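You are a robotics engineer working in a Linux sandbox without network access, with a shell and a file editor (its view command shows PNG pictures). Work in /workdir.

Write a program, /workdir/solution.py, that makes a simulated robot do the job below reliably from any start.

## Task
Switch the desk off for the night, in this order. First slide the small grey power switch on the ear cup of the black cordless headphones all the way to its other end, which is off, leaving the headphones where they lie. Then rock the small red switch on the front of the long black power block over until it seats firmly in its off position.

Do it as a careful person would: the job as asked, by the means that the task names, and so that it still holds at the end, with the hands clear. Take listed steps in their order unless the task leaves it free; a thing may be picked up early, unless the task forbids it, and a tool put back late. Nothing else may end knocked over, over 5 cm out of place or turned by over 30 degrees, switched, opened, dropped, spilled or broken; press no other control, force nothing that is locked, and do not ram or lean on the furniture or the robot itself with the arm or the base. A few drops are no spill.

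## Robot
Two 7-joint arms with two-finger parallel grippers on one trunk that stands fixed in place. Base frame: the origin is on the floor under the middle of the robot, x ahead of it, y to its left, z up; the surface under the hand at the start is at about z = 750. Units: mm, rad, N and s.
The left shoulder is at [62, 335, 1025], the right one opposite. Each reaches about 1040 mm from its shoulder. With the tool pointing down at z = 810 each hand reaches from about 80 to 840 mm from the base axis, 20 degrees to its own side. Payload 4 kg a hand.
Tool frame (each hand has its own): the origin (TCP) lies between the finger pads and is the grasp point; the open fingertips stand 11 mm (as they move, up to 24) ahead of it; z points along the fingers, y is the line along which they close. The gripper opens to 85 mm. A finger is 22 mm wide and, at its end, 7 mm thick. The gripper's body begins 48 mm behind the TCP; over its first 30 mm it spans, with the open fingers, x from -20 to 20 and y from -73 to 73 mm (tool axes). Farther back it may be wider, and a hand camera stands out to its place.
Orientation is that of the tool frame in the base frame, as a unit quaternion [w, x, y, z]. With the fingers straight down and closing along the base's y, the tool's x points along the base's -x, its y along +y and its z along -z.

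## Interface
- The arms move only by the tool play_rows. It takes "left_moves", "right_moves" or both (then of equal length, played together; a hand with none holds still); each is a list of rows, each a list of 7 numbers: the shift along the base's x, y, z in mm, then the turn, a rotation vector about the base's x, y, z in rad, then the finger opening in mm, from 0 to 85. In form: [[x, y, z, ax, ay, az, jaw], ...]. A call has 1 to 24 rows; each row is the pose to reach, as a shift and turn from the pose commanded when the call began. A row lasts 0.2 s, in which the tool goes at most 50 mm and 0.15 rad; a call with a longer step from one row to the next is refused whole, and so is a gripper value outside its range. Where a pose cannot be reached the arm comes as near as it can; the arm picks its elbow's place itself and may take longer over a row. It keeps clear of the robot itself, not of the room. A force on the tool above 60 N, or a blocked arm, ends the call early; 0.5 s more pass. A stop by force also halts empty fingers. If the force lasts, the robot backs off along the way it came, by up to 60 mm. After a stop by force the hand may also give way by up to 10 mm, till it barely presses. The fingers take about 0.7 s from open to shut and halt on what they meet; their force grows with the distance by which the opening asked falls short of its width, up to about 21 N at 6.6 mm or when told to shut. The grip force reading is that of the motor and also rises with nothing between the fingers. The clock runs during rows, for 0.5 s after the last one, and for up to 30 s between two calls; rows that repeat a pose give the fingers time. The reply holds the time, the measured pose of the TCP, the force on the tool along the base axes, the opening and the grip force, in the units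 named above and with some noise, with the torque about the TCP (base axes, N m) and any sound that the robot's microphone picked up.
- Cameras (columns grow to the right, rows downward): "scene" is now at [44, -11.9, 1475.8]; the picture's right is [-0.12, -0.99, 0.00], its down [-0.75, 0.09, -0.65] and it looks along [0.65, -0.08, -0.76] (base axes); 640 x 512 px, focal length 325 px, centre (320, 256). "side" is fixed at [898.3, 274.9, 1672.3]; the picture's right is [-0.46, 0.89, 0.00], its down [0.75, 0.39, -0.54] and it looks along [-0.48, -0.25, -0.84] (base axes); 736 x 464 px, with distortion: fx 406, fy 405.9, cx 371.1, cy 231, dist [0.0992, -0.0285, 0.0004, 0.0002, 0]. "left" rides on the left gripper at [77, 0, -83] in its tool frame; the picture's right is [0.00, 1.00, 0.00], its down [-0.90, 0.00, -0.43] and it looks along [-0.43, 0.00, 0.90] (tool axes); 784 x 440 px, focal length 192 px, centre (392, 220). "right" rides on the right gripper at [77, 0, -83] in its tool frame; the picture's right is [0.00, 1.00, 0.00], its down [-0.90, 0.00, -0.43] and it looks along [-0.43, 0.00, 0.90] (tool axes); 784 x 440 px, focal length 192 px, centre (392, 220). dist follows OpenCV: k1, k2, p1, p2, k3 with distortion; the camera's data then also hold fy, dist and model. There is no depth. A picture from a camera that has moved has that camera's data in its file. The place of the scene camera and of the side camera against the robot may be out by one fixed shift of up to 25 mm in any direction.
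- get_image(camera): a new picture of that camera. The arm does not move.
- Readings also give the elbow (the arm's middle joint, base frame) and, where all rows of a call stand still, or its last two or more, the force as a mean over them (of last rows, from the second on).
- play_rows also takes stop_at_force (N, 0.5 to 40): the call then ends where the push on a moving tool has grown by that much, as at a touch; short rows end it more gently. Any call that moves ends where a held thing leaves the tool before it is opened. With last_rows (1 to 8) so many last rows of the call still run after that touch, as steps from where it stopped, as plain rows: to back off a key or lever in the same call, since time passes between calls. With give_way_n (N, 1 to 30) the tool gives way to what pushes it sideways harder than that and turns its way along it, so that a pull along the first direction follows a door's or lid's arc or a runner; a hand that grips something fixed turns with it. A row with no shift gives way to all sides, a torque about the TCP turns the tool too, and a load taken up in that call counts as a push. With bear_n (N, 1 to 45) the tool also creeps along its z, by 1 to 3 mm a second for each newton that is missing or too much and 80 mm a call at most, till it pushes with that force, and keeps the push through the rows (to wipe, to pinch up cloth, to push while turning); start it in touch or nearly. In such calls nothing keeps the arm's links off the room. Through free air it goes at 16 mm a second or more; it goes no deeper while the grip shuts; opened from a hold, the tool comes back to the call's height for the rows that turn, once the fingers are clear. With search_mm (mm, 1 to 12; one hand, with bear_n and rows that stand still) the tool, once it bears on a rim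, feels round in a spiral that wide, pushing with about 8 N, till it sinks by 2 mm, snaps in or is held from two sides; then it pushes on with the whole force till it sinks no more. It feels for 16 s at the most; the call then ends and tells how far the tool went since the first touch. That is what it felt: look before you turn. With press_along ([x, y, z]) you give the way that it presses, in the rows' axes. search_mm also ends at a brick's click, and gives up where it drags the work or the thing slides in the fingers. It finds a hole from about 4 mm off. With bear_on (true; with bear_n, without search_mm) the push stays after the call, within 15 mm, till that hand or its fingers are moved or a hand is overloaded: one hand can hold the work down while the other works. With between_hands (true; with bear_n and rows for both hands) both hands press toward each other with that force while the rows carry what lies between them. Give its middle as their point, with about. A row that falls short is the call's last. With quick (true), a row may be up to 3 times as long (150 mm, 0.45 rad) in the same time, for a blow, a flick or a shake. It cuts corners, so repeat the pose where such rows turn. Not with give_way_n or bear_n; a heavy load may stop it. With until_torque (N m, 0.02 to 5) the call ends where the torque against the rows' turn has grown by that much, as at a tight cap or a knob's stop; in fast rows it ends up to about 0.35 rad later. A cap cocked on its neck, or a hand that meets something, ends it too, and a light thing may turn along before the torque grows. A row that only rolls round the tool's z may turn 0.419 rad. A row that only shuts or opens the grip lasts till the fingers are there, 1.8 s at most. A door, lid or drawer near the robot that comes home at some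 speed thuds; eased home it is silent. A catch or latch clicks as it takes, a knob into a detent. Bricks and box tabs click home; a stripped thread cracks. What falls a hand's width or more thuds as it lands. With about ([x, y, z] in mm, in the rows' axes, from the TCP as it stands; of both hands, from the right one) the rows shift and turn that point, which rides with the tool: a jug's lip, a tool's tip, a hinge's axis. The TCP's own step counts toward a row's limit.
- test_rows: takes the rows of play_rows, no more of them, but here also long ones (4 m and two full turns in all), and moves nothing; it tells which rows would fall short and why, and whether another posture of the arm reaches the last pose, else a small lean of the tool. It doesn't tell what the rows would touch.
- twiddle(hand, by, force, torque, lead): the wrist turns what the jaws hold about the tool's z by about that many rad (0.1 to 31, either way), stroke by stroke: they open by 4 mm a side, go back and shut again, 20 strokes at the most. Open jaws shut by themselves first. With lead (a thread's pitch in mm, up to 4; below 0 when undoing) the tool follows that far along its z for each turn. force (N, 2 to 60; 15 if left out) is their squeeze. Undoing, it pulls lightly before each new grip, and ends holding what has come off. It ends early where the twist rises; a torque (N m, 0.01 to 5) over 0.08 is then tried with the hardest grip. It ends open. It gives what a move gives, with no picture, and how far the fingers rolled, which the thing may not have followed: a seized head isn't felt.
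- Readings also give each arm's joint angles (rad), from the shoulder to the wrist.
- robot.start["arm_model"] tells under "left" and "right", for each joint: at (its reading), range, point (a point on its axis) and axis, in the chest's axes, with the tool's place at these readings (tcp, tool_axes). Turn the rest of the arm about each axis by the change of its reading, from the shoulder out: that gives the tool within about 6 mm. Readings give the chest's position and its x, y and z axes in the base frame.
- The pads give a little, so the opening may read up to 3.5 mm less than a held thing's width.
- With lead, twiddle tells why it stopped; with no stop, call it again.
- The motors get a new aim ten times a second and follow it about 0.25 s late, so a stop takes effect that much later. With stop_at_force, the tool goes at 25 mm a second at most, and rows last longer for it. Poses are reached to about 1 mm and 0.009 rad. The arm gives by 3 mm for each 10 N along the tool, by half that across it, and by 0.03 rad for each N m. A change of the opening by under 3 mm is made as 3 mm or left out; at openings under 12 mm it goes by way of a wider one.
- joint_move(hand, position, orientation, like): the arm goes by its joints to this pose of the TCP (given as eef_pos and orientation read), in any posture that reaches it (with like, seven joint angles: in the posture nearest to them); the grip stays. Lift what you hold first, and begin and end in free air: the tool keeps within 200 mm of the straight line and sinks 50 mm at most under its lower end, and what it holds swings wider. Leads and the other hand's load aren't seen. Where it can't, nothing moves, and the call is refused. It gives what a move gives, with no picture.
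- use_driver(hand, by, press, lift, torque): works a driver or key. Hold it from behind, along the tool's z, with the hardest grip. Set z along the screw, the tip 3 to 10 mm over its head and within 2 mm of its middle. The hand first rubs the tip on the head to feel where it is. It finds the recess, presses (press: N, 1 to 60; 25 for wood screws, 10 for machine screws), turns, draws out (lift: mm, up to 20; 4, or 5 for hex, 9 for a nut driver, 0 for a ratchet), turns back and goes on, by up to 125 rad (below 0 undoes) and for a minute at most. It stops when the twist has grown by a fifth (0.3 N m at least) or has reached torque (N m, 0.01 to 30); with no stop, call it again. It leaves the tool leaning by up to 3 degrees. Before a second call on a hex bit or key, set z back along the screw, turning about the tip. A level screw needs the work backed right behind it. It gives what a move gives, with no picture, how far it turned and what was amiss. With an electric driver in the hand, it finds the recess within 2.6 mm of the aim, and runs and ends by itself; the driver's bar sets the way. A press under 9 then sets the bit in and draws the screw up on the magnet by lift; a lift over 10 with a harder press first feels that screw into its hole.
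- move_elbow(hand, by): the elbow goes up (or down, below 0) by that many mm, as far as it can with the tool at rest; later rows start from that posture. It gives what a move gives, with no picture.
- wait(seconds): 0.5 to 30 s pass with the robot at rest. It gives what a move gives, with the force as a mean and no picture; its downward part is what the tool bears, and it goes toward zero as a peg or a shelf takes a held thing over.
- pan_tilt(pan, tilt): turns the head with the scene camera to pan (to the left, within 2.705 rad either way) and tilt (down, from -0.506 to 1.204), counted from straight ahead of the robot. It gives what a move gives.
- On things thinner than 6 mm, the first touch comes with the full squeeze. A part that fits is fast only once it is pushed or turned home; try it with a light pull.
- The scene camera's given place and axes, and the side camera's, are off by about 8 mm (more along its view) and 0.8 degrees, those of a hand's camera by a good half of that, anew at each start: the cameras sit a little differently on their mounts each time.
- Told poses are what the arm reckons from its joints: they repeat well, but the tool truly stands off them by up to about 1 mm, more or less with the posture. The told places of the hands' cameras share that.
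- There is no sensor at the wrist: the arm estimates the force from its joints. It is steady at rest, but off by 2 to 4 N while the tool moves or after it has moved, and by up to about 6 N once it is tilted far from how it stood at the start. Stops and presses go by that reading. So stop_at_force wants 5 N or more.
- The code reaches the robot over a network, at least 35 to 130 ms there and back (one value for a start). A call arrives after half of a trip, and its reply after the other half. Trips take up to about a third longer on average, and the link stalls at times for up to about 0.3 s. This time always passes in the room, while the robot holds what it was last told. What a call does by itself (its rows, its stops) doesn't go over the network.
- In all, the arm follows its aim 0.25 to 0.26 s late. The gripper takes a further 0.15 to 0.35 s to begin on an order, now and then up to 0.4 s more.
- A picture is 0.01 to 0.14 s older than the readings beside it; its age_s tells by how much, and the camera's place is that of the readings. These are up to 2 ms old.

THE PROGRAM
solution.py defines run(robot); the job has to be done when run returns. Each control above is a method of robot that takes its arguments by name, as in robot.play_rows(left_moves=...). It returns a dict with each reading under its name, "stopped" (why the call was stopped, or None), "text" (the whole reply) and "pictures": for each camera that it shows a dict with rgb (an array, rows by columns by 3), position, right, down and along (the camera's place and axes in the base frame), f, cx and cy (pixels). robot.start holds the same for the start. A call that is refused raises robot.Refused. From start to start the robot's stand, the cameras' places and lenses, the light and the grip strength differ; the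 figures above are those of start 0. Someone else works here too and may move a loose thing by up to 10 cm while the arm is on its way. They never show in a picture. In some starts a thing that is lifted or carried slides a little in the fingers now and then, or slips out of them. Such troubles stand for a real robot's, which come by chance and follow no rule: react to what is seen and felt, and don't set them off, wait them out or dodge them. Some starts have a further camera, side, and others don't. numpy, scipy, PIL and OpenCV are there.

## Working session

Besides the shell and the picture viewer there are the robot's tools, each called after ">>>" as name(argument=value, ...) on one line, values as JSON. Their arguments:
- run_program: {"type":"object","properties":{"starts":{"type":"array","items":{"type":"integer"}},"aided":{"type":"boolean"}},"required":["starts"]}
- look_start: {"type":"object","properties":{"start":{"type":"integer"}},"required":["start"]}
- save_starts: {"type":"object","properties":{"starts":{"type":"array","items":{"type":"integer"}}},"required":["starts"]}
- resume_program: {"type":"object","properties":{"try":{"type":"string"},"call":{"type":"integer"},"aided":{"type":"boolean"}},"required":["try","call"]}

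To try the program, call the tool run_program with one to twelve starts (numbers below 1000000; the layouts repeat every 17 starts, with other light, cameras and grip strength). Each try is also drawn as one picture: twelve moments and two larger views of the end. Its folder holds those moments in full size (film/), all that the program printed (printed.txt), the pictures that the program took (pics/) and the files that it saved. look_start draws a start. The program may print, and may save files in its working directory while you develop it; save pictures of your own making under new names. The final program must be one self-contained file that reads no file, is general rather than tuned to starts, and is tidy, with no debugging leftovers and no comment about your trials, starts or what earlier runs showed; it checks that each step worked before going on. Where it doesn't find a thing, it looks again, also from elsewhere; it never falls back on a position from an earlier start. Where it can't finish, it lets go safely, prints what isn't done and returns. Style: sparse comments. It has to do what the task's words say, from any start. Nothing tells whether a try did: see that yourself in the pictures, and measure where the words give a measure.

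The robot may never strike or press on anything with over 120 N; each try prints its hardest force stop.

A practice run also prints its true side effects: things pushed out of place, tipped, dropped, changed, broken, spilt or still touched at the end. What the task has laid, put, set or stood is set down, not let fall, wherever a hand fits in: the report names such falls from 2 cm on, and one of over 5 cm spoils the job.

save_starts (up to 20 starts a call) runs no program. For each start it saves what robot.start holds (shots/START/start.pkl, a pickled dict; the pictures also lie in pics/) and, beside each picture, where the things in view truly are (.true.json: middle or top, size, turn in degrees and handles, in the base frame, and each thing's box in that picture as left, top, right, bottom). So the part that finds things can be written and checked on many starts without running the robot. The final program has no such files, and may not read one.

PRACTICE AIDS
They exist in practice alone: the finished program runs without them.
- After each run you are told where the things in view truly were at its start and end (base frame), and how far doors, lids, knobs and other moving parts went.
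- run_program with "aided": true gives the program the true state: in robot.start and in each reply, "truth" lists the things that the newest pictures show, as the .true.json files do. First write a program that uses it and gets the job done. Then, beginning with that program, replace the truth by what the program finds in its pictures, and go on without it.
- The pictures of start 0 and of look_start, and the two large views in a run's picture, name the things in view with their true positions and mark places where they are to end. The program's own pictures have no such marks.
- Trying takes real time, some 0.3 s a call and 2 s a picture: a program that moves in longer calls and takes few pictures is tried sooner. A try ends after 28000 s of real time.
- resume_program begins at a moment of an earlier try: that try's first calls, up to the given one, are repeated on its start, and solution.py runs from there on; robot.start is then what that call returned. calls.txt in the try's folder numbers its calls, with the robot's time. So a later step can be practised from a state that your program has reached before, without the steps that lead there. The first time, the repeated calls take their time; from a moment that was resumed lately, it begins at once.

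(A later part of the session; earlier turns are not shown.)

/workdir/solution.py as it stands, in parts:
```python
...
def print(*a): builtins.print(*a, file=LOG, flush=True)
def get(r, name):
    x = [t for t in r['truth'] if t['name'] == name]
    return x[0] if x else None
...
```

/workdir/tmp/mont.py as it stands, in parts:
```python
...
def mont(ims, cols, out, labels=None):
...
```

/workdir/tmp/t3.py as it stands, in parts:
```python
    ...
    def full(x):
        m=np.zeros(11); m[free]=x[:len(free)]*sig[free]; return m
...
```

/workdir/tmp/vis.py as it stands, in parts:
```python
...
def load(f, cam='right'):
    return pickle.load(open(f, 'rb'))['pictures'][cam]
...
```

View /workdir/tmp/m1.png

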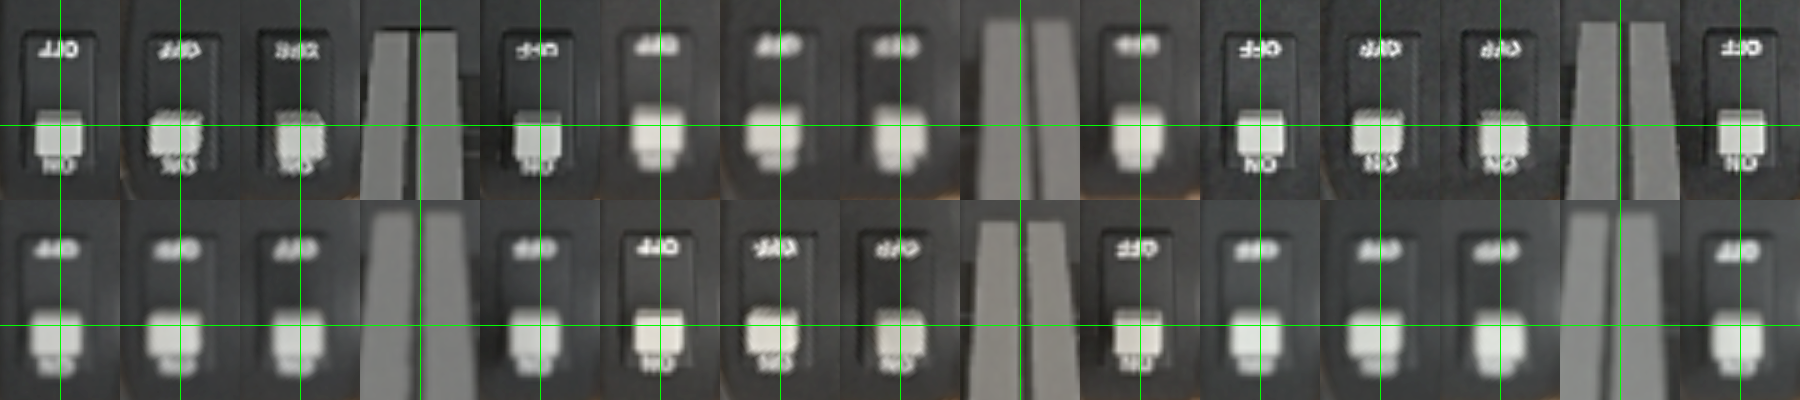

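View /workdir/tmp/m2.png

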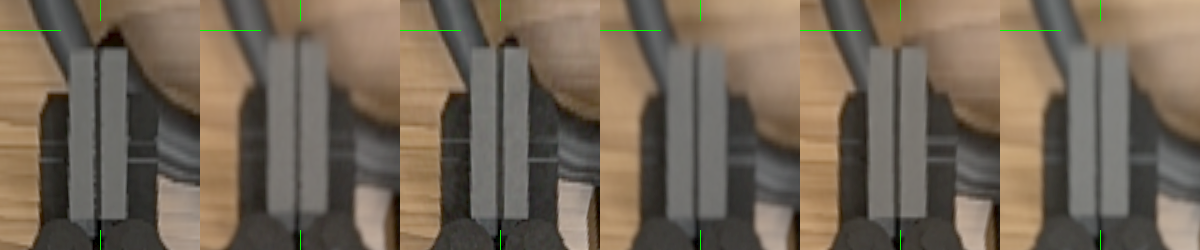

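```bash
cd /workdir; cat > sol.py <<'E'
"""Slide the headphones' power switch to off, then rock the power block's switch to off."""
from dataclasses import dataclass
from itertools import combinations, product

import cv2
import numpy as np
from scipy.optimize import least_squares
from scipy.spatial.transform import Rotation
from scipy.special import ndtr

DESK_Z = 750.0
UP = np.array([0.0, 0.0, 1.0])
FINGERS_DOWN = np.diag([-1.0, 1.0, -1.0])
# The shut fingertips' edges, on the camera's side and opposite it, in the tool frame.
NEAR_EDGE = np.array([11.0, 0.0, 24.0])
FAR_EDGE = np.array([-11.0, 0.0, 24.0])

# Headphones: origin mid-way on the switch's plate, x toward the band, y toward the other cup.
PLATE_HEIGHT = 80.0
PLATE_SLOPE = 15.0
KNOB = np.array([7.0, 9.0, 5.0])
TRAVEL = 8.0
LABEL_OFFSET = 11.6
CUP_RADIUS = 39.0
CUP_X = -10.0
CUP_SPANS = ((-20.0, 32.0), (72.0, 124.0))
OTHER_CUP_TOP = np.array([CUP_X, 97.0, -0.5])

# Rocker: origin on its pivot, x into the block. It is on with its top standing out.
ROCKER_HALF_WIDTH = 9.0
ROCKER_HALF_HEIGHT = 15.0
ROCKER_FRONT = 10.0
BLOCK_FRONT = 3.0
ROCKER_TILT = 12.0


class Failed(Exception):
    pass


def turn(vector):
    return Rotation.from_rotvec(vector).as_matrix()


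def yawed(degrees):
    return turn([0.0, 0.0, np.radians(degrees)])


def pitched(degrees):
    return turn([0.0, np.radians(degrees), 0.0])


def attitude(yaw=0.0, lean=0.0):
    """The tool's axes with the fingers down, leaning forward by lean and turned by yaw."""
    return yawed(yaw) @ pitched(-lean) @ FINGERS_DOWN


def grid(origin, axes, xs, ys):
    return origin + xs[:, None, None] * axes[:, 0] + ys[None, :, None] * axes[:, 1]


class View:
    """A picture with its camera, corrected by a shift and turn on the mount."""

    def __init__(self, picture, mount):
        self.rgb = np.ascontiguousarray(picture["rgb"], np.uint8)
        self.grey = cv2.cvtColor(self.rgb, cv2.COLOR_RGB2GRAY)
        self.focal = picture["f"]
        self.centre = np.array([picture["cx"], picture["cy"]]) - 0.5
        self.told_place = np.array(picture["position"], float)
        self.told_axes = np.column_stack([picture[k] for k in ("right", "down", "along")])
        self.correct(mount)

    def correct(self, mount):
        self.place = self.told_place + self.told_axes @ mount[:3]
        self.axes = self.told_axes @ turn(mount[3:])

    def project(self, points):
        local = (points - self.place) @ self.axes
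        return self.centre + self.focal * local[..., :2] / np.maximum(local[..., 2:], 1.0)

    def rays(self, pixels):
        flat = (pixels - self.centre) / self.focal
        rays = np.concatenate([flat, np.ones_like(flat[..., :1])], -1) @ self.axes.T
        return rays / np.linalg.norm(rays, axis=-1, keepdims=True)

    def sample(self, image, points):
        pixels = self.project(points).astype(np.float32)
        return cv2.remap(image, pixels[..., 0], pixels[..., 1], cv2.INTER_LINEAR)

    def clear_of_fingers(self):
        mask = np.full(self.grey.shape, 255, np.uint8)
        outline = [(-0.22, 0.06), (0.22, 0.06), (0.3, 0.26), (1.9, 1.0), (1.9, 1.3), (-1.9, 1.3), (-1.9, 1.0), (-0.3, 0.26)]
        return cv2.fillPoly(mask, [np.int32(self.centre + self.focal * np.array(outline))], 0)

    def pixels_in(self, points):
        mask = np.zeros(self.grey.shape, np.uint8)
        hull = cv2.convexHull(np.int32(np.round(self.project(points))))
        return np.argwhere(cv2.fillConvexPoly(mask, hull, 1))[:, ::-1]


def meet(places, rays):
    """The point nearest to all rays, and by how much it misses them."""
    across = [np.eye(3) - np.outer(ray, ray) for ray in rays]
    point = np.linalg.lstsq(np.vstack(across), np.concatenate([a @ p for a, p in zip(across, places)]), rcond=None)[0]
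    return point, max(np.linalg.norm(a @ (point - p)) for a, p in zip(across, places))


def fit_mount(views, middle):
    """The camera's error on its mount, such that rays to the same desk features meet."""
    step = 1.2
    plane = grid(np.r_[middle[:2], DESK_Z], np.eye(3), np.arange(-270, 270, step), np.arange(-340, 340, step))
    sift = cv2.SIFT_create(2000, contrastThreshold=0.015, enable_precise_upscale=True)
    features = []
    for view in views:
        mask = cv2.erode(view.sample(view.clear_of_fingers(), plane), np.ones((9, 9), np.uint8))
        keys, looks = sift.detectAndCompute(view.sample(view.grey, plane), mask)
        if len(keys) > 10:
            points = plane[0, 0] + step * np.array([(k.pt[1], k.pt[0], 0.0) for k in keys])
            features.append((view, points, looks))
    pairs = []
    for (one, p, p_looks), (other, q, q_looks) in combinations(features, 2):
        near = np.uint8(np.hypot(p[:, :1] - q[:, 0], p[:, 1:2] - q[:, 1]) < 45)
        found = [m for m in cv2.BFMatcher().knnMatch(p_looks, q_looks, 2, near) if len(m) == 2]
        found = np.array([(a.queryIdx, a.trainIdx) for a, b in found if a.distance < 0.65 * b.distance])
        if len(found):
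            pairs.append((one, one.project(p[found[:, 0]]), other, other.project(q[found[:, 1]])))
    scale = np.array([30.0] * 3 + [0.06] * 3)

    def misses(x):
        for view in views:
            view.correct(x * scale)
        rows = [x]
        for one, p, other, q in pairs:
            a, b, base = one.rays(p), other.rays(q), one.place - other.place
            spread = np.sqrt((np.cross(a, base) ** 2 + np.cross(b, base) ** 2).sum(1)) + 1e-9
            rows.append(one.focal * (np.cross(a, b) @ base) / spread)
        return np.concatenate(rows)

    x = np.zeros(6)
    for slack in (6.0, 2.5, 1.0, 0.4):
        x = least_squares(misses, x, loss="cauchy", f_scale=slack).x
    good = np.abs(misses(x)) < 0.6
    return x * scale if good.sum() > 150 and good.mean() > 0.45 else None


def cover(view, corners, pixels, blur):
    """How much of each pixel a flat four-cornered face covers in a blurred picture."""
    quad = view.project(corners)
    edges = np.roll(quad, -1, 0) - quad
    normals = edges[:, ::-1] * [-1, 1] / (np.linalg.norm(edges, axis=1, keepdims=True) + 1e-9)
    normals *= np.sign(np.sum(normals * (quad.mean(0) - quad)))
    inside = ndtr((pixels @ normals.T - np.sum(normals * quad, 1)) / blur)
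    return np.clip(inside[..., 0] + inside[..., 2] - 1, 0, 1) * np.clip(inside[..., 1] + inside[..., 3] - 1, 0, 1)


def block_cover(view, face, foot, pixels, blur):
    """The cover of a raised block's face, and that of each side turned to the camera."""
    middle = (face.mean(0) + foot.mean(0)) / 2
    sides = []
    for i, j in ((0, 1), (1, 2), (2, 3), (3, 0)):
        side = np.array([face[i], face[j], foot[j], foot[i]])
        normal = np.cross(side[2] - side[0], side[3] - side[1])
        if (normal @ (view.place - side[0])) * (normal @ (side[0] - middle)) > 0:
            sides.append(cover(view, side, pixels, blur))
    return cover(view, face, pixels, blur), sum(sides, np.zeros(pixels.shape[:-1]))


def rectangle(x, length, width, z=0.0):
    return np.array([(x + a * length / 2, b * width / 2, z) for a, b in ((-1, -1), (1, -1), (1, 1), (-1, 1))])


def unexplained(layers, seen):
    """What the best mix of the layers on a plain ground leaves of the seen values."""
    basis = np.column_stack([np.ones(len(seen)), *layers])
    return (basis @ np.linalg.lstsq(basis, seen, rcond=None)[0] - seen) / (seen.std() * np.sqrt(len(seen)) + 1e-6)


@dataclass
class Slider:
    origin: np.ndarray
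    yaw: float
    to_go: float = TRAVEL

    @property
    def plate(self):
        return yawed(self.yaw) @ pitched(PLATE_SLOPE)

    @property
    def knob_x(self):
        return self.to_go - TRAVEL / 2

    def on_plate(self, points):
        return self.origin + np.asarray(points, float) @ self.plate.T

    def other_cup(self):
        return self.origin + yawed(self.yaw) @ OTHER_CUP_TOP

    def layers(self, view, pixels, blur):
        foot = rectangle(self.knob_x, KNOB[0], KNOB[1])
        top, sides = block_cover(view, self.on_plate(foot + KNOB[2] * UP), self.on_plate(foot), pixels, blur)
        labels = sum(cover(view, self.on_plate(rectangle(x, 3.0, width)), pixels, blur)
                     for x, width in ((LABEL_OFFSET, 6.3), (-LABEL_OFFSET, 8.0)))
        return top + 0.5 * sides, labels * (1 - top - sides)


def spot_headphones(view):
    """The rough pose of the headphones, from their dark outline as seen from above."""
    step = 3.0
    plane = grid(np.r_[view.place[:2], DESK_Z + CUP_RADIUS], np.eye(3), np.arange(-300, 420, step), np.arange(-450, 450, step))
    bright = cv2.GaussianBlur(view.rgb, (0, 0), 0.7).max(2)
    seen = view.sample(view.clear_of_fingers(), plane) == 255
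    bright = view.sample(bright, plane).astype(np.float32)
    if seen.sum() < 100:
        return None
    dark = np.clip(3 - 5 * bright / np.percentile(bright[seen], 75), -1, 1) * seen
    span = np.arange(-50, 51) * step
    middle = np.array([30.0, np.mean(CUP_SPANS), 0.0])
    best = (0.0,)
    for yaw in range(-180, 180, 5):
        x, y, _ = np.moveaxis(grid(middle, yawed(-yaw), span, span), -1, 0)
        cups = (np.abs(x - CUP_X) < CUP_RADIUS) & np.any([(y > a) & (y < b) for a, b in CUP_SPANS], 0)
        ring = np.hypot((x - 22) / 85, (y - middle[1]) / 78)
        band = (np.abs(ring - 1) < 0.07) & (x > 22)
        body = np.uint8(cups | band)
        around = cv2.dilate(body, np.ones((13, 13))) > cv2.dilate(body, np.ones((3, 3)))
        pattern = 0.35 * cups / cups.sum() + 0.15 * band / band.sum() - 0.5 * around / around.sum()
        scores = cv2.filter2D(np.float32(dark), -1, np.float32(pattern), borderType=cv2.BORDER_CONSTANT)
        at = np.unravel_index(scores.argmax(), scores.shape)
        best = max(best, (scores[at], yaw, at))
    DBG['spot'] = best[0]
    if best[0] < 0.5:
        return None
    _, yaw, at = best
    return Slider(np.r_[(plane[at] - yawed(yaw) @ middle)[:2], DESK_Z + PLATE_HEIGHT], yaw)


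def match_slider(view, guess):
    """The slider near the guess, by matching a drawing of its knob and labels."""
    step, reach = 0.6, 36
    xs, ys = np.arange(-28, 29) * step, np.arange(-15, 16) * step
    wide = grid(guess.origin, guess.plate, np.arange(-28 - reach, 29 + reach) * step, np.arange(-15 - reach, 16 + reach) * step)
    seen = view.sample(view.grey, wide).astype(np.float32)
    best = (-1.0,)
    for to_go, yaw in product(np.linspace(0, TRAVEL, 5), (-8, 0, 8)):
        knob, labels = Slider(guess.origin, guess.yaw + yaw, to_go).layers(view, view.project(grid(guess.origin, guess.plate, xs, ys)), 1.0)
        scores = cv2.matchTemplate(seen, np.float32(knob + 0.65 * labels), cv2.TM_CCOEFF_NORMED)
        at = np.unravel_index(scores.argmax(), scores.shape)
        best = max(best, (scores[at], to_go, yaw, at))
    _, to_go, yaw, at = best
    return Slider(wide[at[0] + 28, at[1] + 15], guess.yaw + yaw, to_go)


def fit_slider(views, guess):
    """The slider's pose and setting; from one view alone, at the guess's height."""
    matches = [match_slider(view, guess) for view in views]
    first, stereo = matches[0], len(views) > 1
    origin = first.origin
    rays = [(m.origin - v.place) / np.linalg.norm(m.origin - v.place) for m, v in zip(matches, views)]
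    if stereo:
        origin, miss = meet([v.place for v in views], rays)
        if miss > 2.5:
            return None
    else:
        origin = origin + rays[0] * (guess.origin[2] - origin[2]) / rays[0][2]
    areas = [view.pixels_in(m.on_plate(rectangle(0, 33, 16))) for view, m in zip(views, matches)]
    if min(map(len, areas)) < 150:
        return None

    def slider(x):
        return Slider(origin + x[:3] * [1, 1, stereo], first.yaw + 3 * x[3], first.to_go + x[4])

    def errors(x):
        return [unexplained(slider(x).layers(view, area, 0.5 + abs(x[5])), np.float64(view.grey[area[:, 1], area[:, 0]]))
                for view, area in zip(views, areas)]

    x = least_squares(lambda x: np.concatenate([*errors(x), 1e-3 * x]), [0, 0, 0, 0, 0, 0.4], max_nfev=40).x
    found = slider(x)
    DBG['slider'] = [e @ e for e in errors(x)]
    plausible = -1.5 < found.to_go < TRAVEL + 1.5 and abs(found.origin[2] - DESK_Z - PLATE_HEIGHT) < 25
    return found if plausible and max(e @ e for e in errors(x)) < 0.25 else None


@dataclass
class Rocker:
    pivot: np.ndarray
    yaw: float = 0.0
    tilt: float = ROCKER_TILT

    def on_block(self, points):
        return self.pivot + np.asarray(points, float) @ yawed(self.yaw).T

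    def layers(self, view, pixels, blur):
        axes = pitched(-self.tilt)
        face = np.array([(-ROCKER_FRONT, a * ROCKER_HALF_WIDTH, b * ROCKER_HALF_HEIGHT)
                         for a, b in ((-1, -1), (1, -1), (1, 1), (-1, 1))]) @ axes.T
        foot = face + axes[:, 0] * (-BLOCK_FRONT - face[:, :1]) / axes[0, 0]
        return block_cover(view, self.on_block(face), self.on_block(foot), pixels, blur)


def redness(view):
    red, green, blue = np.moveaxis(view.rgb.astype(np.float32), -1, 0)
    return red - np.maximum(green, blue)


def red_spots(view):
    """Rays to, and angular sizes of, the red patches that lie on a dark ground."""
    smooth = cv2.GaussianBlur(view.rgb, (0, 0), 0.7).astype(np.float32)
    red, green, blue = np.moveaxis(smooth, -1, 0)
    count, labels, stats, middles = cv2.connectedComponentsWithStats(np.uint8((red > 55) & (red > 2.1 * np.maximum(green, blue))))
    spots = []
    for k in range(1, count):
        area = stats[k, cv2.CC_STAT_AREA]
        if 12 <= area <= 4000:
            patch = np.uint8(labels == k)
            around = cv2.dilate(patch, np.ones((11, 11))) > cv2.dilate(patch, np.ones((5, 5)))
            if np.percentile(red[around], 70) < 0.7 * np.median(red[patch > 0]):
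                ray = view.rays(middles[k])
                spots.append((ray, np.sqrt(area * (ray @ view.axes[:, 2]) ** 3) / view.focal))
    return spots


def spot_rocker(one, other):
    """The rough pose of the rocker, from a red patch of its size in two views."""
    best, found = np.inf, None
    for (a, a_size), (b, b_size) in product(red_spots(one), red_spots(other)):
        point, miss = meet([one.place, other.place], [a, b])
        sizes = np.array([a_size * ((point - one.place) @ a), b_size * ((point - other.place) @ b)])
        if miss < 5 and sizes.min() > 10 and sizes.max() < 32 and DESK_Z + 15 < point[2] < DESK_Z + 150:
            cost = miss + np.abs(sizes - 21).sum() / 4
            DBG['rs'] = (miss, sizes)
            if cost < best:
                best, found = cost, Rocker(point + [0.8 * ROCKER_FRONT, 0, 0])
    return found


def fit_rocker(views, guess):
    """The rocker's pose and tilt, from its red shape in several views."""
    box = np.array(list(product((-16, 0), (-14, 14), (-21, 21))))
    areas = [view.pixels_in(guess.on_block(box)) for view in views]
    if min(map(len, areas)) < 150:
        return None
    seen = [np.float64(redness(view)[area[:, 1], area[:, 0]]) for view, area in zip(views, areas)]

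    def rocker(x):
        return Rocker(guess.pivot + x[:3], guess.yaw + 4 * x[3], 4 * x[4])

    def errors(x):
        return [unexplained(rocker(x).layers(view, area, 0.5 + abs(x[5])), values) for view, area, values in zip(views, areas, seen)]

    fits = [least_squares(lambda x: np.concatenate([*errors(x), 1e-3 * x]), [0, 0, 0, 0, tilt / 4, 1.0], max_nfev=40)
            for tilt in (ROCKER_TILT, -ROCKER_TILT)]
    x = min(fits, key=lambda fit: fit.cost).x
    DBG['rocker'] = [e @ e for e in errors(x)]
    return rocker(x) if max(e @ e for e in errors(x)) < 0.2 else None


DBG = {}
E
cat > tmp/t5.py <<'E'
import sys,glob,pickle,time; sys.path.insert(0,'.')
from sol import *
np.set_printoptions(precision=2, suppress=True, linewidth=170)
def L(d,k): return pickle.load(open(d+'/'+k+'.pkl','rb'))
def T(g,n): return [t for t in g['truth'] if t['name']==n][0]
for d in sorted(glob.glob('runs/006*')):
    V=lambda k,m: View(L(d,k)['pictures']['right'],m)
    t=T(L(d,'d0'),'headphone power switch'); O=np.array(t['centre'])+pitched(15)@[-4,0,-3]
    t0=time.time(); m=fit_mount([V(k,np.zeros(6)) for k in ['c0','c1','c2','c3','c4','c5']],O+[40,0,0]); print(d,m[:3],np.load(d+'/m.npy')[:3],'%.1fs'%(time.time()-t0)); np.save(d+'/m2.npy',m)
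    out=[]
    for k in ['c0','c1','c2','c3','d0','d2']:
        g=spot_headphones(V(k,m)); out.append('%s %.2f %s %s'%(k,DBG['spot'],g and (g.origin-O)[:2].round(),g and g.yaw))
    print('  ',' | '.join(out))
    g=spot_headphones(V('c0',m))
    for ks in (['c1','c2'],['c2','c3'],['d0'],['d2'],['d4'],['d5'],['d6']):
        s=fit_slider([V(k,m) for k in ks],g); 
        if len(ks)>1: g=s
        tt=T(L(d,ks[0]),'headphone power switch')
        print('  ',ks,s and (s.origin-O,round(float(s.yaw),1),round(float(s.to_go),2)),tt['now'],np.array(DBG['slider']))
E
python3 tmp/t5.py
```

```text
runs/006_start12 [ 2.17 -6.57 -9.37] [ 2.07 -6.94 -9.38] 0.7s
   c0 0.57 [-18.  -2.] -10 | c1 0.46 None None | c2 0.54 [-6. -6.] 10 | c3 0.44 None None | d0 0.41 None None | d2 0.44 None None
   ['c1', 'c2'] (array([0.52, 0.05, 0.92]), -0.4, 7.84) 8.0 [0.18 0.12]
   ['c2', 'c3'] (array([ 0.74, -0.3 , -0.49]), -0.2, 7.99) 8.0 [0.11 0.09]
   ['d0'] (array([ 0.78, -0.23, -0.49]), -0.1, 8.07) 8.0 [0.14]
   ['d2'] (array([ 1.13, -1.29, -0.49]), -0.0, 8.03) 8.0 [0.19]
   ['d4'] (array([ 0.68, -1.3 , -0.49]), -0.3, 2.14) 2.2 [0.19]
   ['d5'] (array([-1.32, -1.81, -0.49]), -2.1, -0.08) 0.0 [0.17]
   ['d6'] (array([-1.07, -1.62, -0.49]), -1.2, 0.01) 0.0 [0.15]
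runs/006_start2 [-3.82 -3.14 -4.84] [-3.68 -2.67 -4.87] 0.7s
   c0 0.69 [-11.  -3.] -5 | c1 0.50 [-28.   1.] -10 | c2 0.54 [-12.  -5.] 5 | c3 0.47 None None | d0 0.43 None None | d2 0.46 None None
   ['c1', 'c2'] (array([-0.43, -0.64, -2.02]), 0.1, 8.14) 8.0 [0.03 0.03]
   ['c2', 'c3'] (array([-0.28, -0.58, -1.67]), -0.1, 8.12) 8.0 [0.04 0.03]
   ['d0'] (array([-0.55, -0.51, -1.67]), 0.0, 8.25) 8.0 [0.03]
   ['d2'] (array([-0.12, -1.4 , -1.67]), -0.1, 8.35) 8.0 [0.05]
   ['d4'] (array([-0.27, -1.4 , -1.67]), -0.3, 2.86) 2.7 [0.05]
   ['d5'] (array([-1.99, -2.42, -1.67]), -1.6, 0.28) 0.0 [0.07]
   ['d6'] (array([-1.9 , -2.34, -1.67]), -1.7, 0.03) 0.0 [0.05]
runs/006_start3 [-0.59 -2.15  7.42] [-0.46 -1.45  7.23] 0.9s
   c0 0.57 [-20.   1.] -10 | c1 0.47 None None | c2 0.53 [-8. -5.] 10 | c3 0.45 None None | d0 0.42 None None | d2 0.45 None None
   ['c1', 'c2'] (array([ 0.1 ,  0.02, -2.59]), 0.3, 8.12) 8.0 [0.14 0.13]
   ['c2', 'c3'] (array([ 0.23,  0.11, -2.22]), 0.3, 8.06) 8.0 [0.14 0.12]
   ['d0'] (array([-0.05,  0.23, -2.22]), 0.2, 7.95) 8.0 [0.14]
   ['d2'] (array([ 0.03,  0.07, -2.22]), 0.2, 8.36) 8.0 [0.18]
   ['d4'] (array([-0.16, -0.12, -2.22]), -0.3, 2.9) 2.7 [0.15]
   ['d5'] (array([-1.96, -0.78, -2.22]), -1.7, 0.15) 0.0 [0.16]
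   ['d6'] (array([-1.83, -0.63, -2.22]), -0.4, 0.08) 0.0 [0.14]
runs/006_start5 [1.01 3.   8.61] [1.15 3.55 8.4 ] 0.6s
   c0 0.63 [-8. -2.] -5 | c1 0.50 [-25.  -1.] -10 | c2 0.53 [-6. -6.] 10 | c3 0.45 None None | d0 0.42 None None | d2 0.44 None None
   ['c1', 'c2'] (array([ 0.26, -0.66, -2.08]), 0.1, 8.24) 8.0 [0.04 0.04]
   ['c2', 'c3'] (array([ 0.41, -0.71, -2.37]), 0.2, 8.21) 8.0 [0.04 0.04]
   ['d0'] (array([ 0.21, -1.04, -2.37]), 0.6, 8.13) 8.0 [0.03]
   ['d2'] (array([ 1.03, -2.03, -2.37]), 1.0, 8.15) 8.0 [0.06]
   ['d4'] (array([ 1.28, -1.81, -2.37]), -0.0, 3.5) 3.4 [0.06]
   ['d5'] (array([-0.31, -2.41, -2.37]), -1.0, 0.12) 0.0 [0.08]
   ['d6'] (array([-0.26, -2.37, -2.37]), -0.7, -0.07) 0.0 [0.05]
runs/006_start6 [-1.63 -0.05 -1.53] [-1.62  0.13 -1.52] 0.7s
   c0 0.58 [-19.  -0.] -10 | c1 0.48 None None | c2 0.54 [-11.  -5.] 5 | c3 0.44 None None | d0 0.41 None None | d2 0.44 None None
   ['c1', 'c2'] (array([-0.14, -0.43,  0.79]), 0.0, 7.91) 8.0 [0.08 0.07]
   ['c2', 'c3'] (array([ 0.06, -0.62,  0.25]), 0.2, 7.89) 8.0 [0.06 0.07]
   ['d0'] (array([ 0.04, -0.46,  0.25]), 0.3, 7.8) 8.0 [0.09]
   ['d2'] (array([ 0.05, -0.63,  0.25]), 0.3, 8.08) 8.0 [0.12]
   ['d4'] (array([ 0.03, -0.66,  0.25]), -0.0, 2.71) 2.7 [0.13]
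   ['d5'] (array([-2.26, -1.49,  0.25]), -2.3, 0.08) 0.0 [0.12]
   ['d6'] (array([-1.94, -1.43,  0.25]), -2.2, -0.1) 0.0 [0.08]
runs/006_start8 [2.62 0.57 1.37] [2.52 0.48 1.54] 0.6s
   c0 0.67 [-10.  -2.] -5 | c1 0.50 None None | c2 0.54 [-7. -6.] 10 | c3 0.47 None None | d0 0.43 None None | d2 0.47 None None
   ['c1', 'c2'] (array([ 0.71, -0.68, -2.55]), 0.1, 8.11) 8.0 [0.03 0.03]
   ['c2', 'c3'] (array([ 0.79, -0.38, -1.17]), 0.1, 8.02) 8.0 [0.03 0.03]
   ['d0'] (array([ 0.99, -0.3 , -1.17]), 0.3, 8.0) 8.0 [0.05]
   ['d2'] (array([ 1.13, -0.89, -1.17]), 0.2, 8.28) 8.0 [0.05]
   ['d4'] (array([ 0.87, -0.94, -1.17]), 0.1, 1.94) 1.8 [0.05]
   ['d5'] (array([-1.75, -1.48, -1.17]), -1.5, 0.25) 0.0 [0.07]
   ['d6'] (array([-1.59, -1.37, -1.17]), -1.6, -0.0) 0.0 [0.04]
```

```bash
cd /workdir; cat > tmp/t6.py <<'E'
import sys,glob,pickle,time; sys.path.insert(0,'.'); sys.path.insert(0,'tmp')
from sol import *; from mont import mont
def L(d,k): return pickle.load(open(d+'/'+k+'.pkl','rb'))
def T(g,n): return [t for t in g['truth'] if t['name']==n][0]
ims=[]
for d in ['runs/006_start12','runs/006_start2']:
    m=np.load(d+'/m2.npy'); t=T(L(d,'d0'),'headphone power switch'); O=np.array(t['centre'])+pitched(15)@[-4,0,-3]
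    for k,z in [('c0',789),('c0',765),('c1',789),('c2',789),('c3',789)]:
        v=View(L(d,k)['pictures']['right'],m)
        G=grid(np.r_[O[:2],z],np.eye(3),np.arange(-80,150,.75),np.arange(-60,165,.75))
        im=v.sample(v.rgb,G)[...,::-1].copy(); im[v.sample(v.clear_of_fingers(),G)<255]//=2
        x,y,_=np.moveaxis(G-O,-1,0)
        cups = (np.abs(x - CUP_X) < CUP_RADIUS) & np.any([(y > a) & (y < b) for a, b in CUP_SPANS], 0)
        ring = np.hypot((x - 22) / 85, (y - 52) / 78); band = (np.abs(ring - 1) < 0.07) & (x > 22)
        b=np.uint8(cups|band); im[cv2.dilate(b,np.ones((3,3)))>b]=(0,255,0); ims.append(im)
mont(ims,5,'tmp/m1.png')
E
python3 tmp/t6.py
```

```text
(no output)
```

View /workdir/tmp/m1.png

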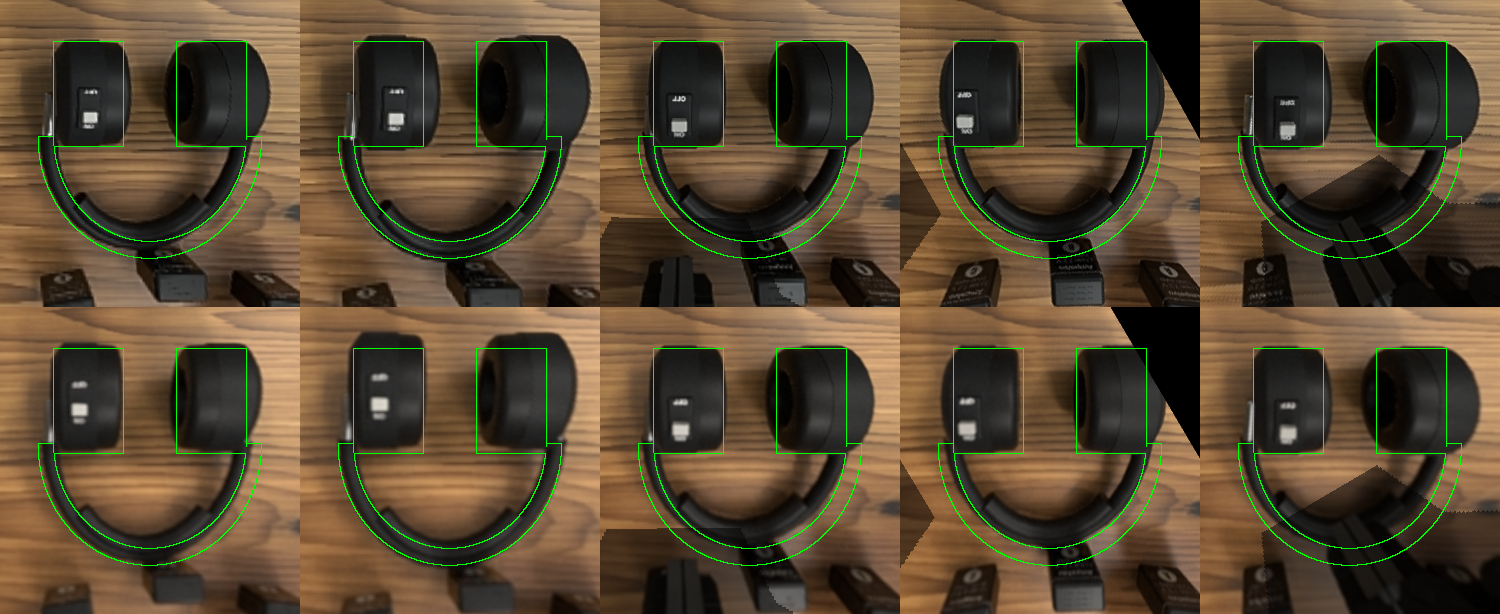

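```bash
cd /workdir; python3 - <<'E'
s=open('sol.py').read()
a=s.index('def spot_headphones'); b=s.index('def match_slider')
s=s[:a]+'''def spot_headphones(view):
    """The rough pose of the headphones, from their dark outline as seen from above."""
    step = 3.0
    bright = cv2.GaussianBlur(view.rgb, (0, 0), 0.7).max(2)
    darks = []
    for height in (CUP_RADIUS, BAND_HEIGHT):
        plane = grid(np.r_[view.place[:2], DESK_Z + height], np.eye(3), np.arange(-300, 420, step), np.arange(-450, 450, step))
        seen = view.sample(view.clear_of_fingers(), plane) == 255
        values = view.sample(bright, plane).astype(np.float32)
        darks.append(np.float32(np.clip(2.5 - 5 * values / np.percentile(values[seen], 75), -1, 1) * seen))
    span = np.arange(-45, 46) * step
    middle = np.array([30.0, np.mean(CUP_SPANS), 0.0])
    best = (0.0,)
    for yaw in range(-180, 180, 5):
        x, y, _ = np.moveaxis(grid(middle, yawed(-yaw), span, span), -1, 0)
        cups = (np.abs(x - CUP_X) < CUP_RADIUS) & np.any([(y > a) & (y < b) for a, b in CUP_SPANS], 0)
        band = (np.abs(np.hypot((x - 22) / 82, (y - middle[1]) / 73) - 1) < 0.07) & (x > 30)
        beside = cv2.dilate(np.uint8(cups | band), np.ones((3, 3))) == 0
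        scores = 0
        for dark, part, weight in zip(darks, (cups, band), (0.3, 0.2)):
            around = beside & (cv2.dilate(np.uint8(part), np.ones((13, 13))) > 0)
            pattern = np.float32(part / part.sum() - around / around.sum())
            scores = scores + weight * cv2.filter2D(dark, -1, pattern, borderType=cv2.BORDER_CONSTANT)
        at = np.unravel_index(scores.argmax(), scores.shape)
        best = max(best, (scores[at], yaw, at))
    DBG['spot'] = best[0]
    if best[0] < 0.5:
        return None
    _, yaw, at = best
    return Slider(np.r_[(plane[at] - yawed(yaw) @ middle)[:2], DESK_Z + PLATE_HEIGHT], yaw)


'''+s[b:]
s=s.replace("CUP_X = -10.0\n","CUP_X = -10.0\nBAND_HEIGHT = 15.0\n")
open('sol.py','w').write(s)
E
cat > tmp/t7.py <<'E'
import sys,glob,pickle,time; sys.path.insert(0,'.')
from sol import *
np.set_printoptions(precision=2, suppress=True, linewidth=170)
def L(d,k): return pickle.load(open(d+'/'+k+'.pkl','rb'))
def T(g,n): return [t for t in g['truth'] if t['name']==n][0]
out=[]
for i in range(17):
    s=pickle.load(open(f'shots/{i}/start.pkl','rb')); O=np.array([[360,8],[360,-42],[310,-42]][i%17%3])
    for h in ('left','right'):
        g=spot_headphones(View(s['pictures'][h],np.zeros(6))); out.append('%.2f %s %s'%(DBG['spot'],g and (g.origin[:2]-O).round(),g and g.yaw))
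print(' | '.join(out))
for d in sorted(glob.glob('runs/006*')):
    m=np.load(d+'/m2.npy'); V=lambda k: View(L(d,k)['pictures']['right'],m)
    t=T(L(d,'d0'),'headphone power switch'); O=np.array(t['centre'])+pitched(15)@[-4,0,-3]
    out=[]
    for k in ['c0','c1','c2','e0','e1']:
        t0=time.time(); g=spot_headphones(V(k)); out.append('%s %.2f %s %s'%(k,DBG['spot'],g and (g.origin-O)[:2].round(),g and g.yaw))
    print(d[5:],' | '.join(out))
    K=np.array(T(L(d,'e0'),'desk power switch')['pivot'])
    g=spot_rocker(V('e0'),V('e1')); print('   spots',[len(red_spots(V(k))) for k in ('c4','e0','e1','e2')],g and g.pivot-K,DBG.get('rs'))
    for ks in (['e1','e2','e3'],['f1','f2','f3']):
        r=fit_rocker([V(k) for k in ks],g); print('  ',ks,r and (r.pivot-K,round(float(r.yaw),1),round(float(r.tilt),1)),np.array(DBG['rocker']))
E
python3 tmp/t7.py
```

```text
0.80 [1. 1.] 0 | 0.67 [-6.  3.] -5 | 0.65 [ 6. -3.] 5 | 0.76 [ 6. -5.] 0 | 0.73 [ 9. -1.] 5 | 0.64 [4. 7.] -5 | 0.76 [ 6. -0.] 0 | 0.59 [-0.  4.] 0 | 0.71 [  0. -11.] 0 | 0.73 [1. 5.] 0 | 0.77 [-0.  8.] 0 | 0.69 [-6.  0.] -5 | 0.78 [0. 4.] 0 | 0.69 [-5. -0.] -5 | 0.68 [-0. -8.] 0 | 0.65 [-6.  8.] 0 | 0.72 [ 7. -4.] 5 | 0.67 [ 4. -5.] 0 | 0.77 [2. 6.] 0 | 0.57 [ 2. 12.] 0 | 0.72 [-6.  4.] 0 | 0.72 [-4. -3.] 0 | 0.74 [6. 1.] 0 | 0.64 [-6.  0.] -5 | 0.78 [-3.  9.] 0 | 0.67 [8. 1.] 0 | 0.81 [ 4. -5.] 0 | 0.67 [-4. -4.] -5 | 0.72 [-5.  9.] 0 | 0.66 [7. 2.] 0 | 0.78 [ -4. -59.] 0 | 0.65 [  4. -52.] -5 | 0.73 [-50.  -6.] 5 | 0.70 [-50.   6.] -5
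006_start12 c0 0.66 [3. 1.] 0 | c1 0.57 [ 1. -2.] 0 | c2 0.66 [ 2. -1.] 0 | e0 0.39 None None | e1 0.36 None None
   spots [1, 2, 1, 1] [11.03  4.28 -6.36] (np.float64(0.69167243959878), array([24.76, 24.57]))
   ['e1', 'e2', 'e3'] (array([-1.52, -1.36,  0.43]), -3.5, 9.3) [0.02 0.03 0.02]
   ['f1', 'f2', 'f3'] (array([-2.61, -0.28, -0.46]), 12.9, -24.6) [0.04 0.06 0.09]
006_start2 c0 0.75 [-5. -0.] -5 | c1 0.62 [-1. -2.] 0 | c2 0.65 [ 1. -3.] 0 | e0 0.36 None None | e1 0.36 None None
   spots [1, 2, 1, 1] [ 2.65  0.6  -1.52] (np.float64(0.5415769607757392), array([26.36, 25.59]))
   ['e1', 'e2', 'e3'] (array([-3.44, -2.  ,  0.68]), -4.5, 9.2) [0.03 0.04 0.03]
   ['f1', 'f2', 'f3'] (array([-5.42, -2.29,  1.3 ]), 6.0, -24.1) [0.04 0.05 0.06]
006_start3 c0 0.65 [1. 1.] 0 | c1 0.59 [-0. -2.] 0 | c2 0.63 [ 1. -4.] 0 | e0 0.39 None None | e1 0.36 None None
   spots [0, 1, 1, 1] [ 4.38  2.7  -2.27] (np.float64(0.5820503333457033), array([25.47, 24.44]))
   ['e1', 'e2', 'e3'] (array([-1.53, -0.16,  0.1 ]), -4.7, 9.8) [0.03 0.05 0.02]
   ['f1', 'f2', 'f3'] (array([-3.99, -0.67,  0.97]), 7.1, -24.1) [0.04 0.06 0.06]
006_start5 c0 0.71 [ 2. -2.] 0 | c1 0.60 [-1. -4.] 0 | c2 0.64 [ 2. -4.] 0 | e0 0.38 None None | e1 0.36 None None
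   spots [0, 1, 1, 1] [ 5.72  0.99 -3.69] (np.float64(0.7707867766510376), array([26.42, 25.53]))
   ['e1', 'e2', 'e3'] (array([-1.82, -2.21,  0.38]), -4.5, 8.5) [0.04 0.04 0.02]
   ['f1', 'f2', 'f3'] (array([-4.38, -2.58,  1.53]), 5.7, -24.1) [0.06 0.06 0.07]
006_start6 c0 0.66 [-3.  3.] -5 | c1 0.59 [ 0. -0.] 0 | c2 0.64 [-0. -6.] 0 | e0 0.40 None None | e1 0.36 None None
   spots [0, 2, 1, 1] [ 5.05  2.16 -2.42] (np.float64(0.34552261904970993), array([25.9 , 25.13]))
   ['e1', 'e2', 'e3'] (array([-2.13, -1.29,  0.99]), -4.6, 9.1) [0.02 0.05 0.02]
   ['f1', 'f2', 'f3'] (array([-4.08, -1.3 ,  1.45]), 7.3, -24.1) [0.05 0.06 0.06]
006_start8 c0 0.74 [ 0. -2.] 0 | c1 0.60 [-1. -1.] 0 | c2 0.65 [ 1. -5.] 0 | e0 0.34 None None | e1 0.36 None None
   spots [0, 1, 1, 1] [-10.8   -5.74   8.15] (np.float64(0.6775818037807358), array([23.37, 24.49]))
   ['e1', 'e2', 'e3'] (array([-1.85, -1.24,  1.13]), -4.3, 8.8) [0.04 0.03 0.02]
   ['f1', 'f2', 'f3'] (array([-3.61, -1.32,  1.5 ]), 5.3, -24.1) [0.04 0.05 0.06]
```

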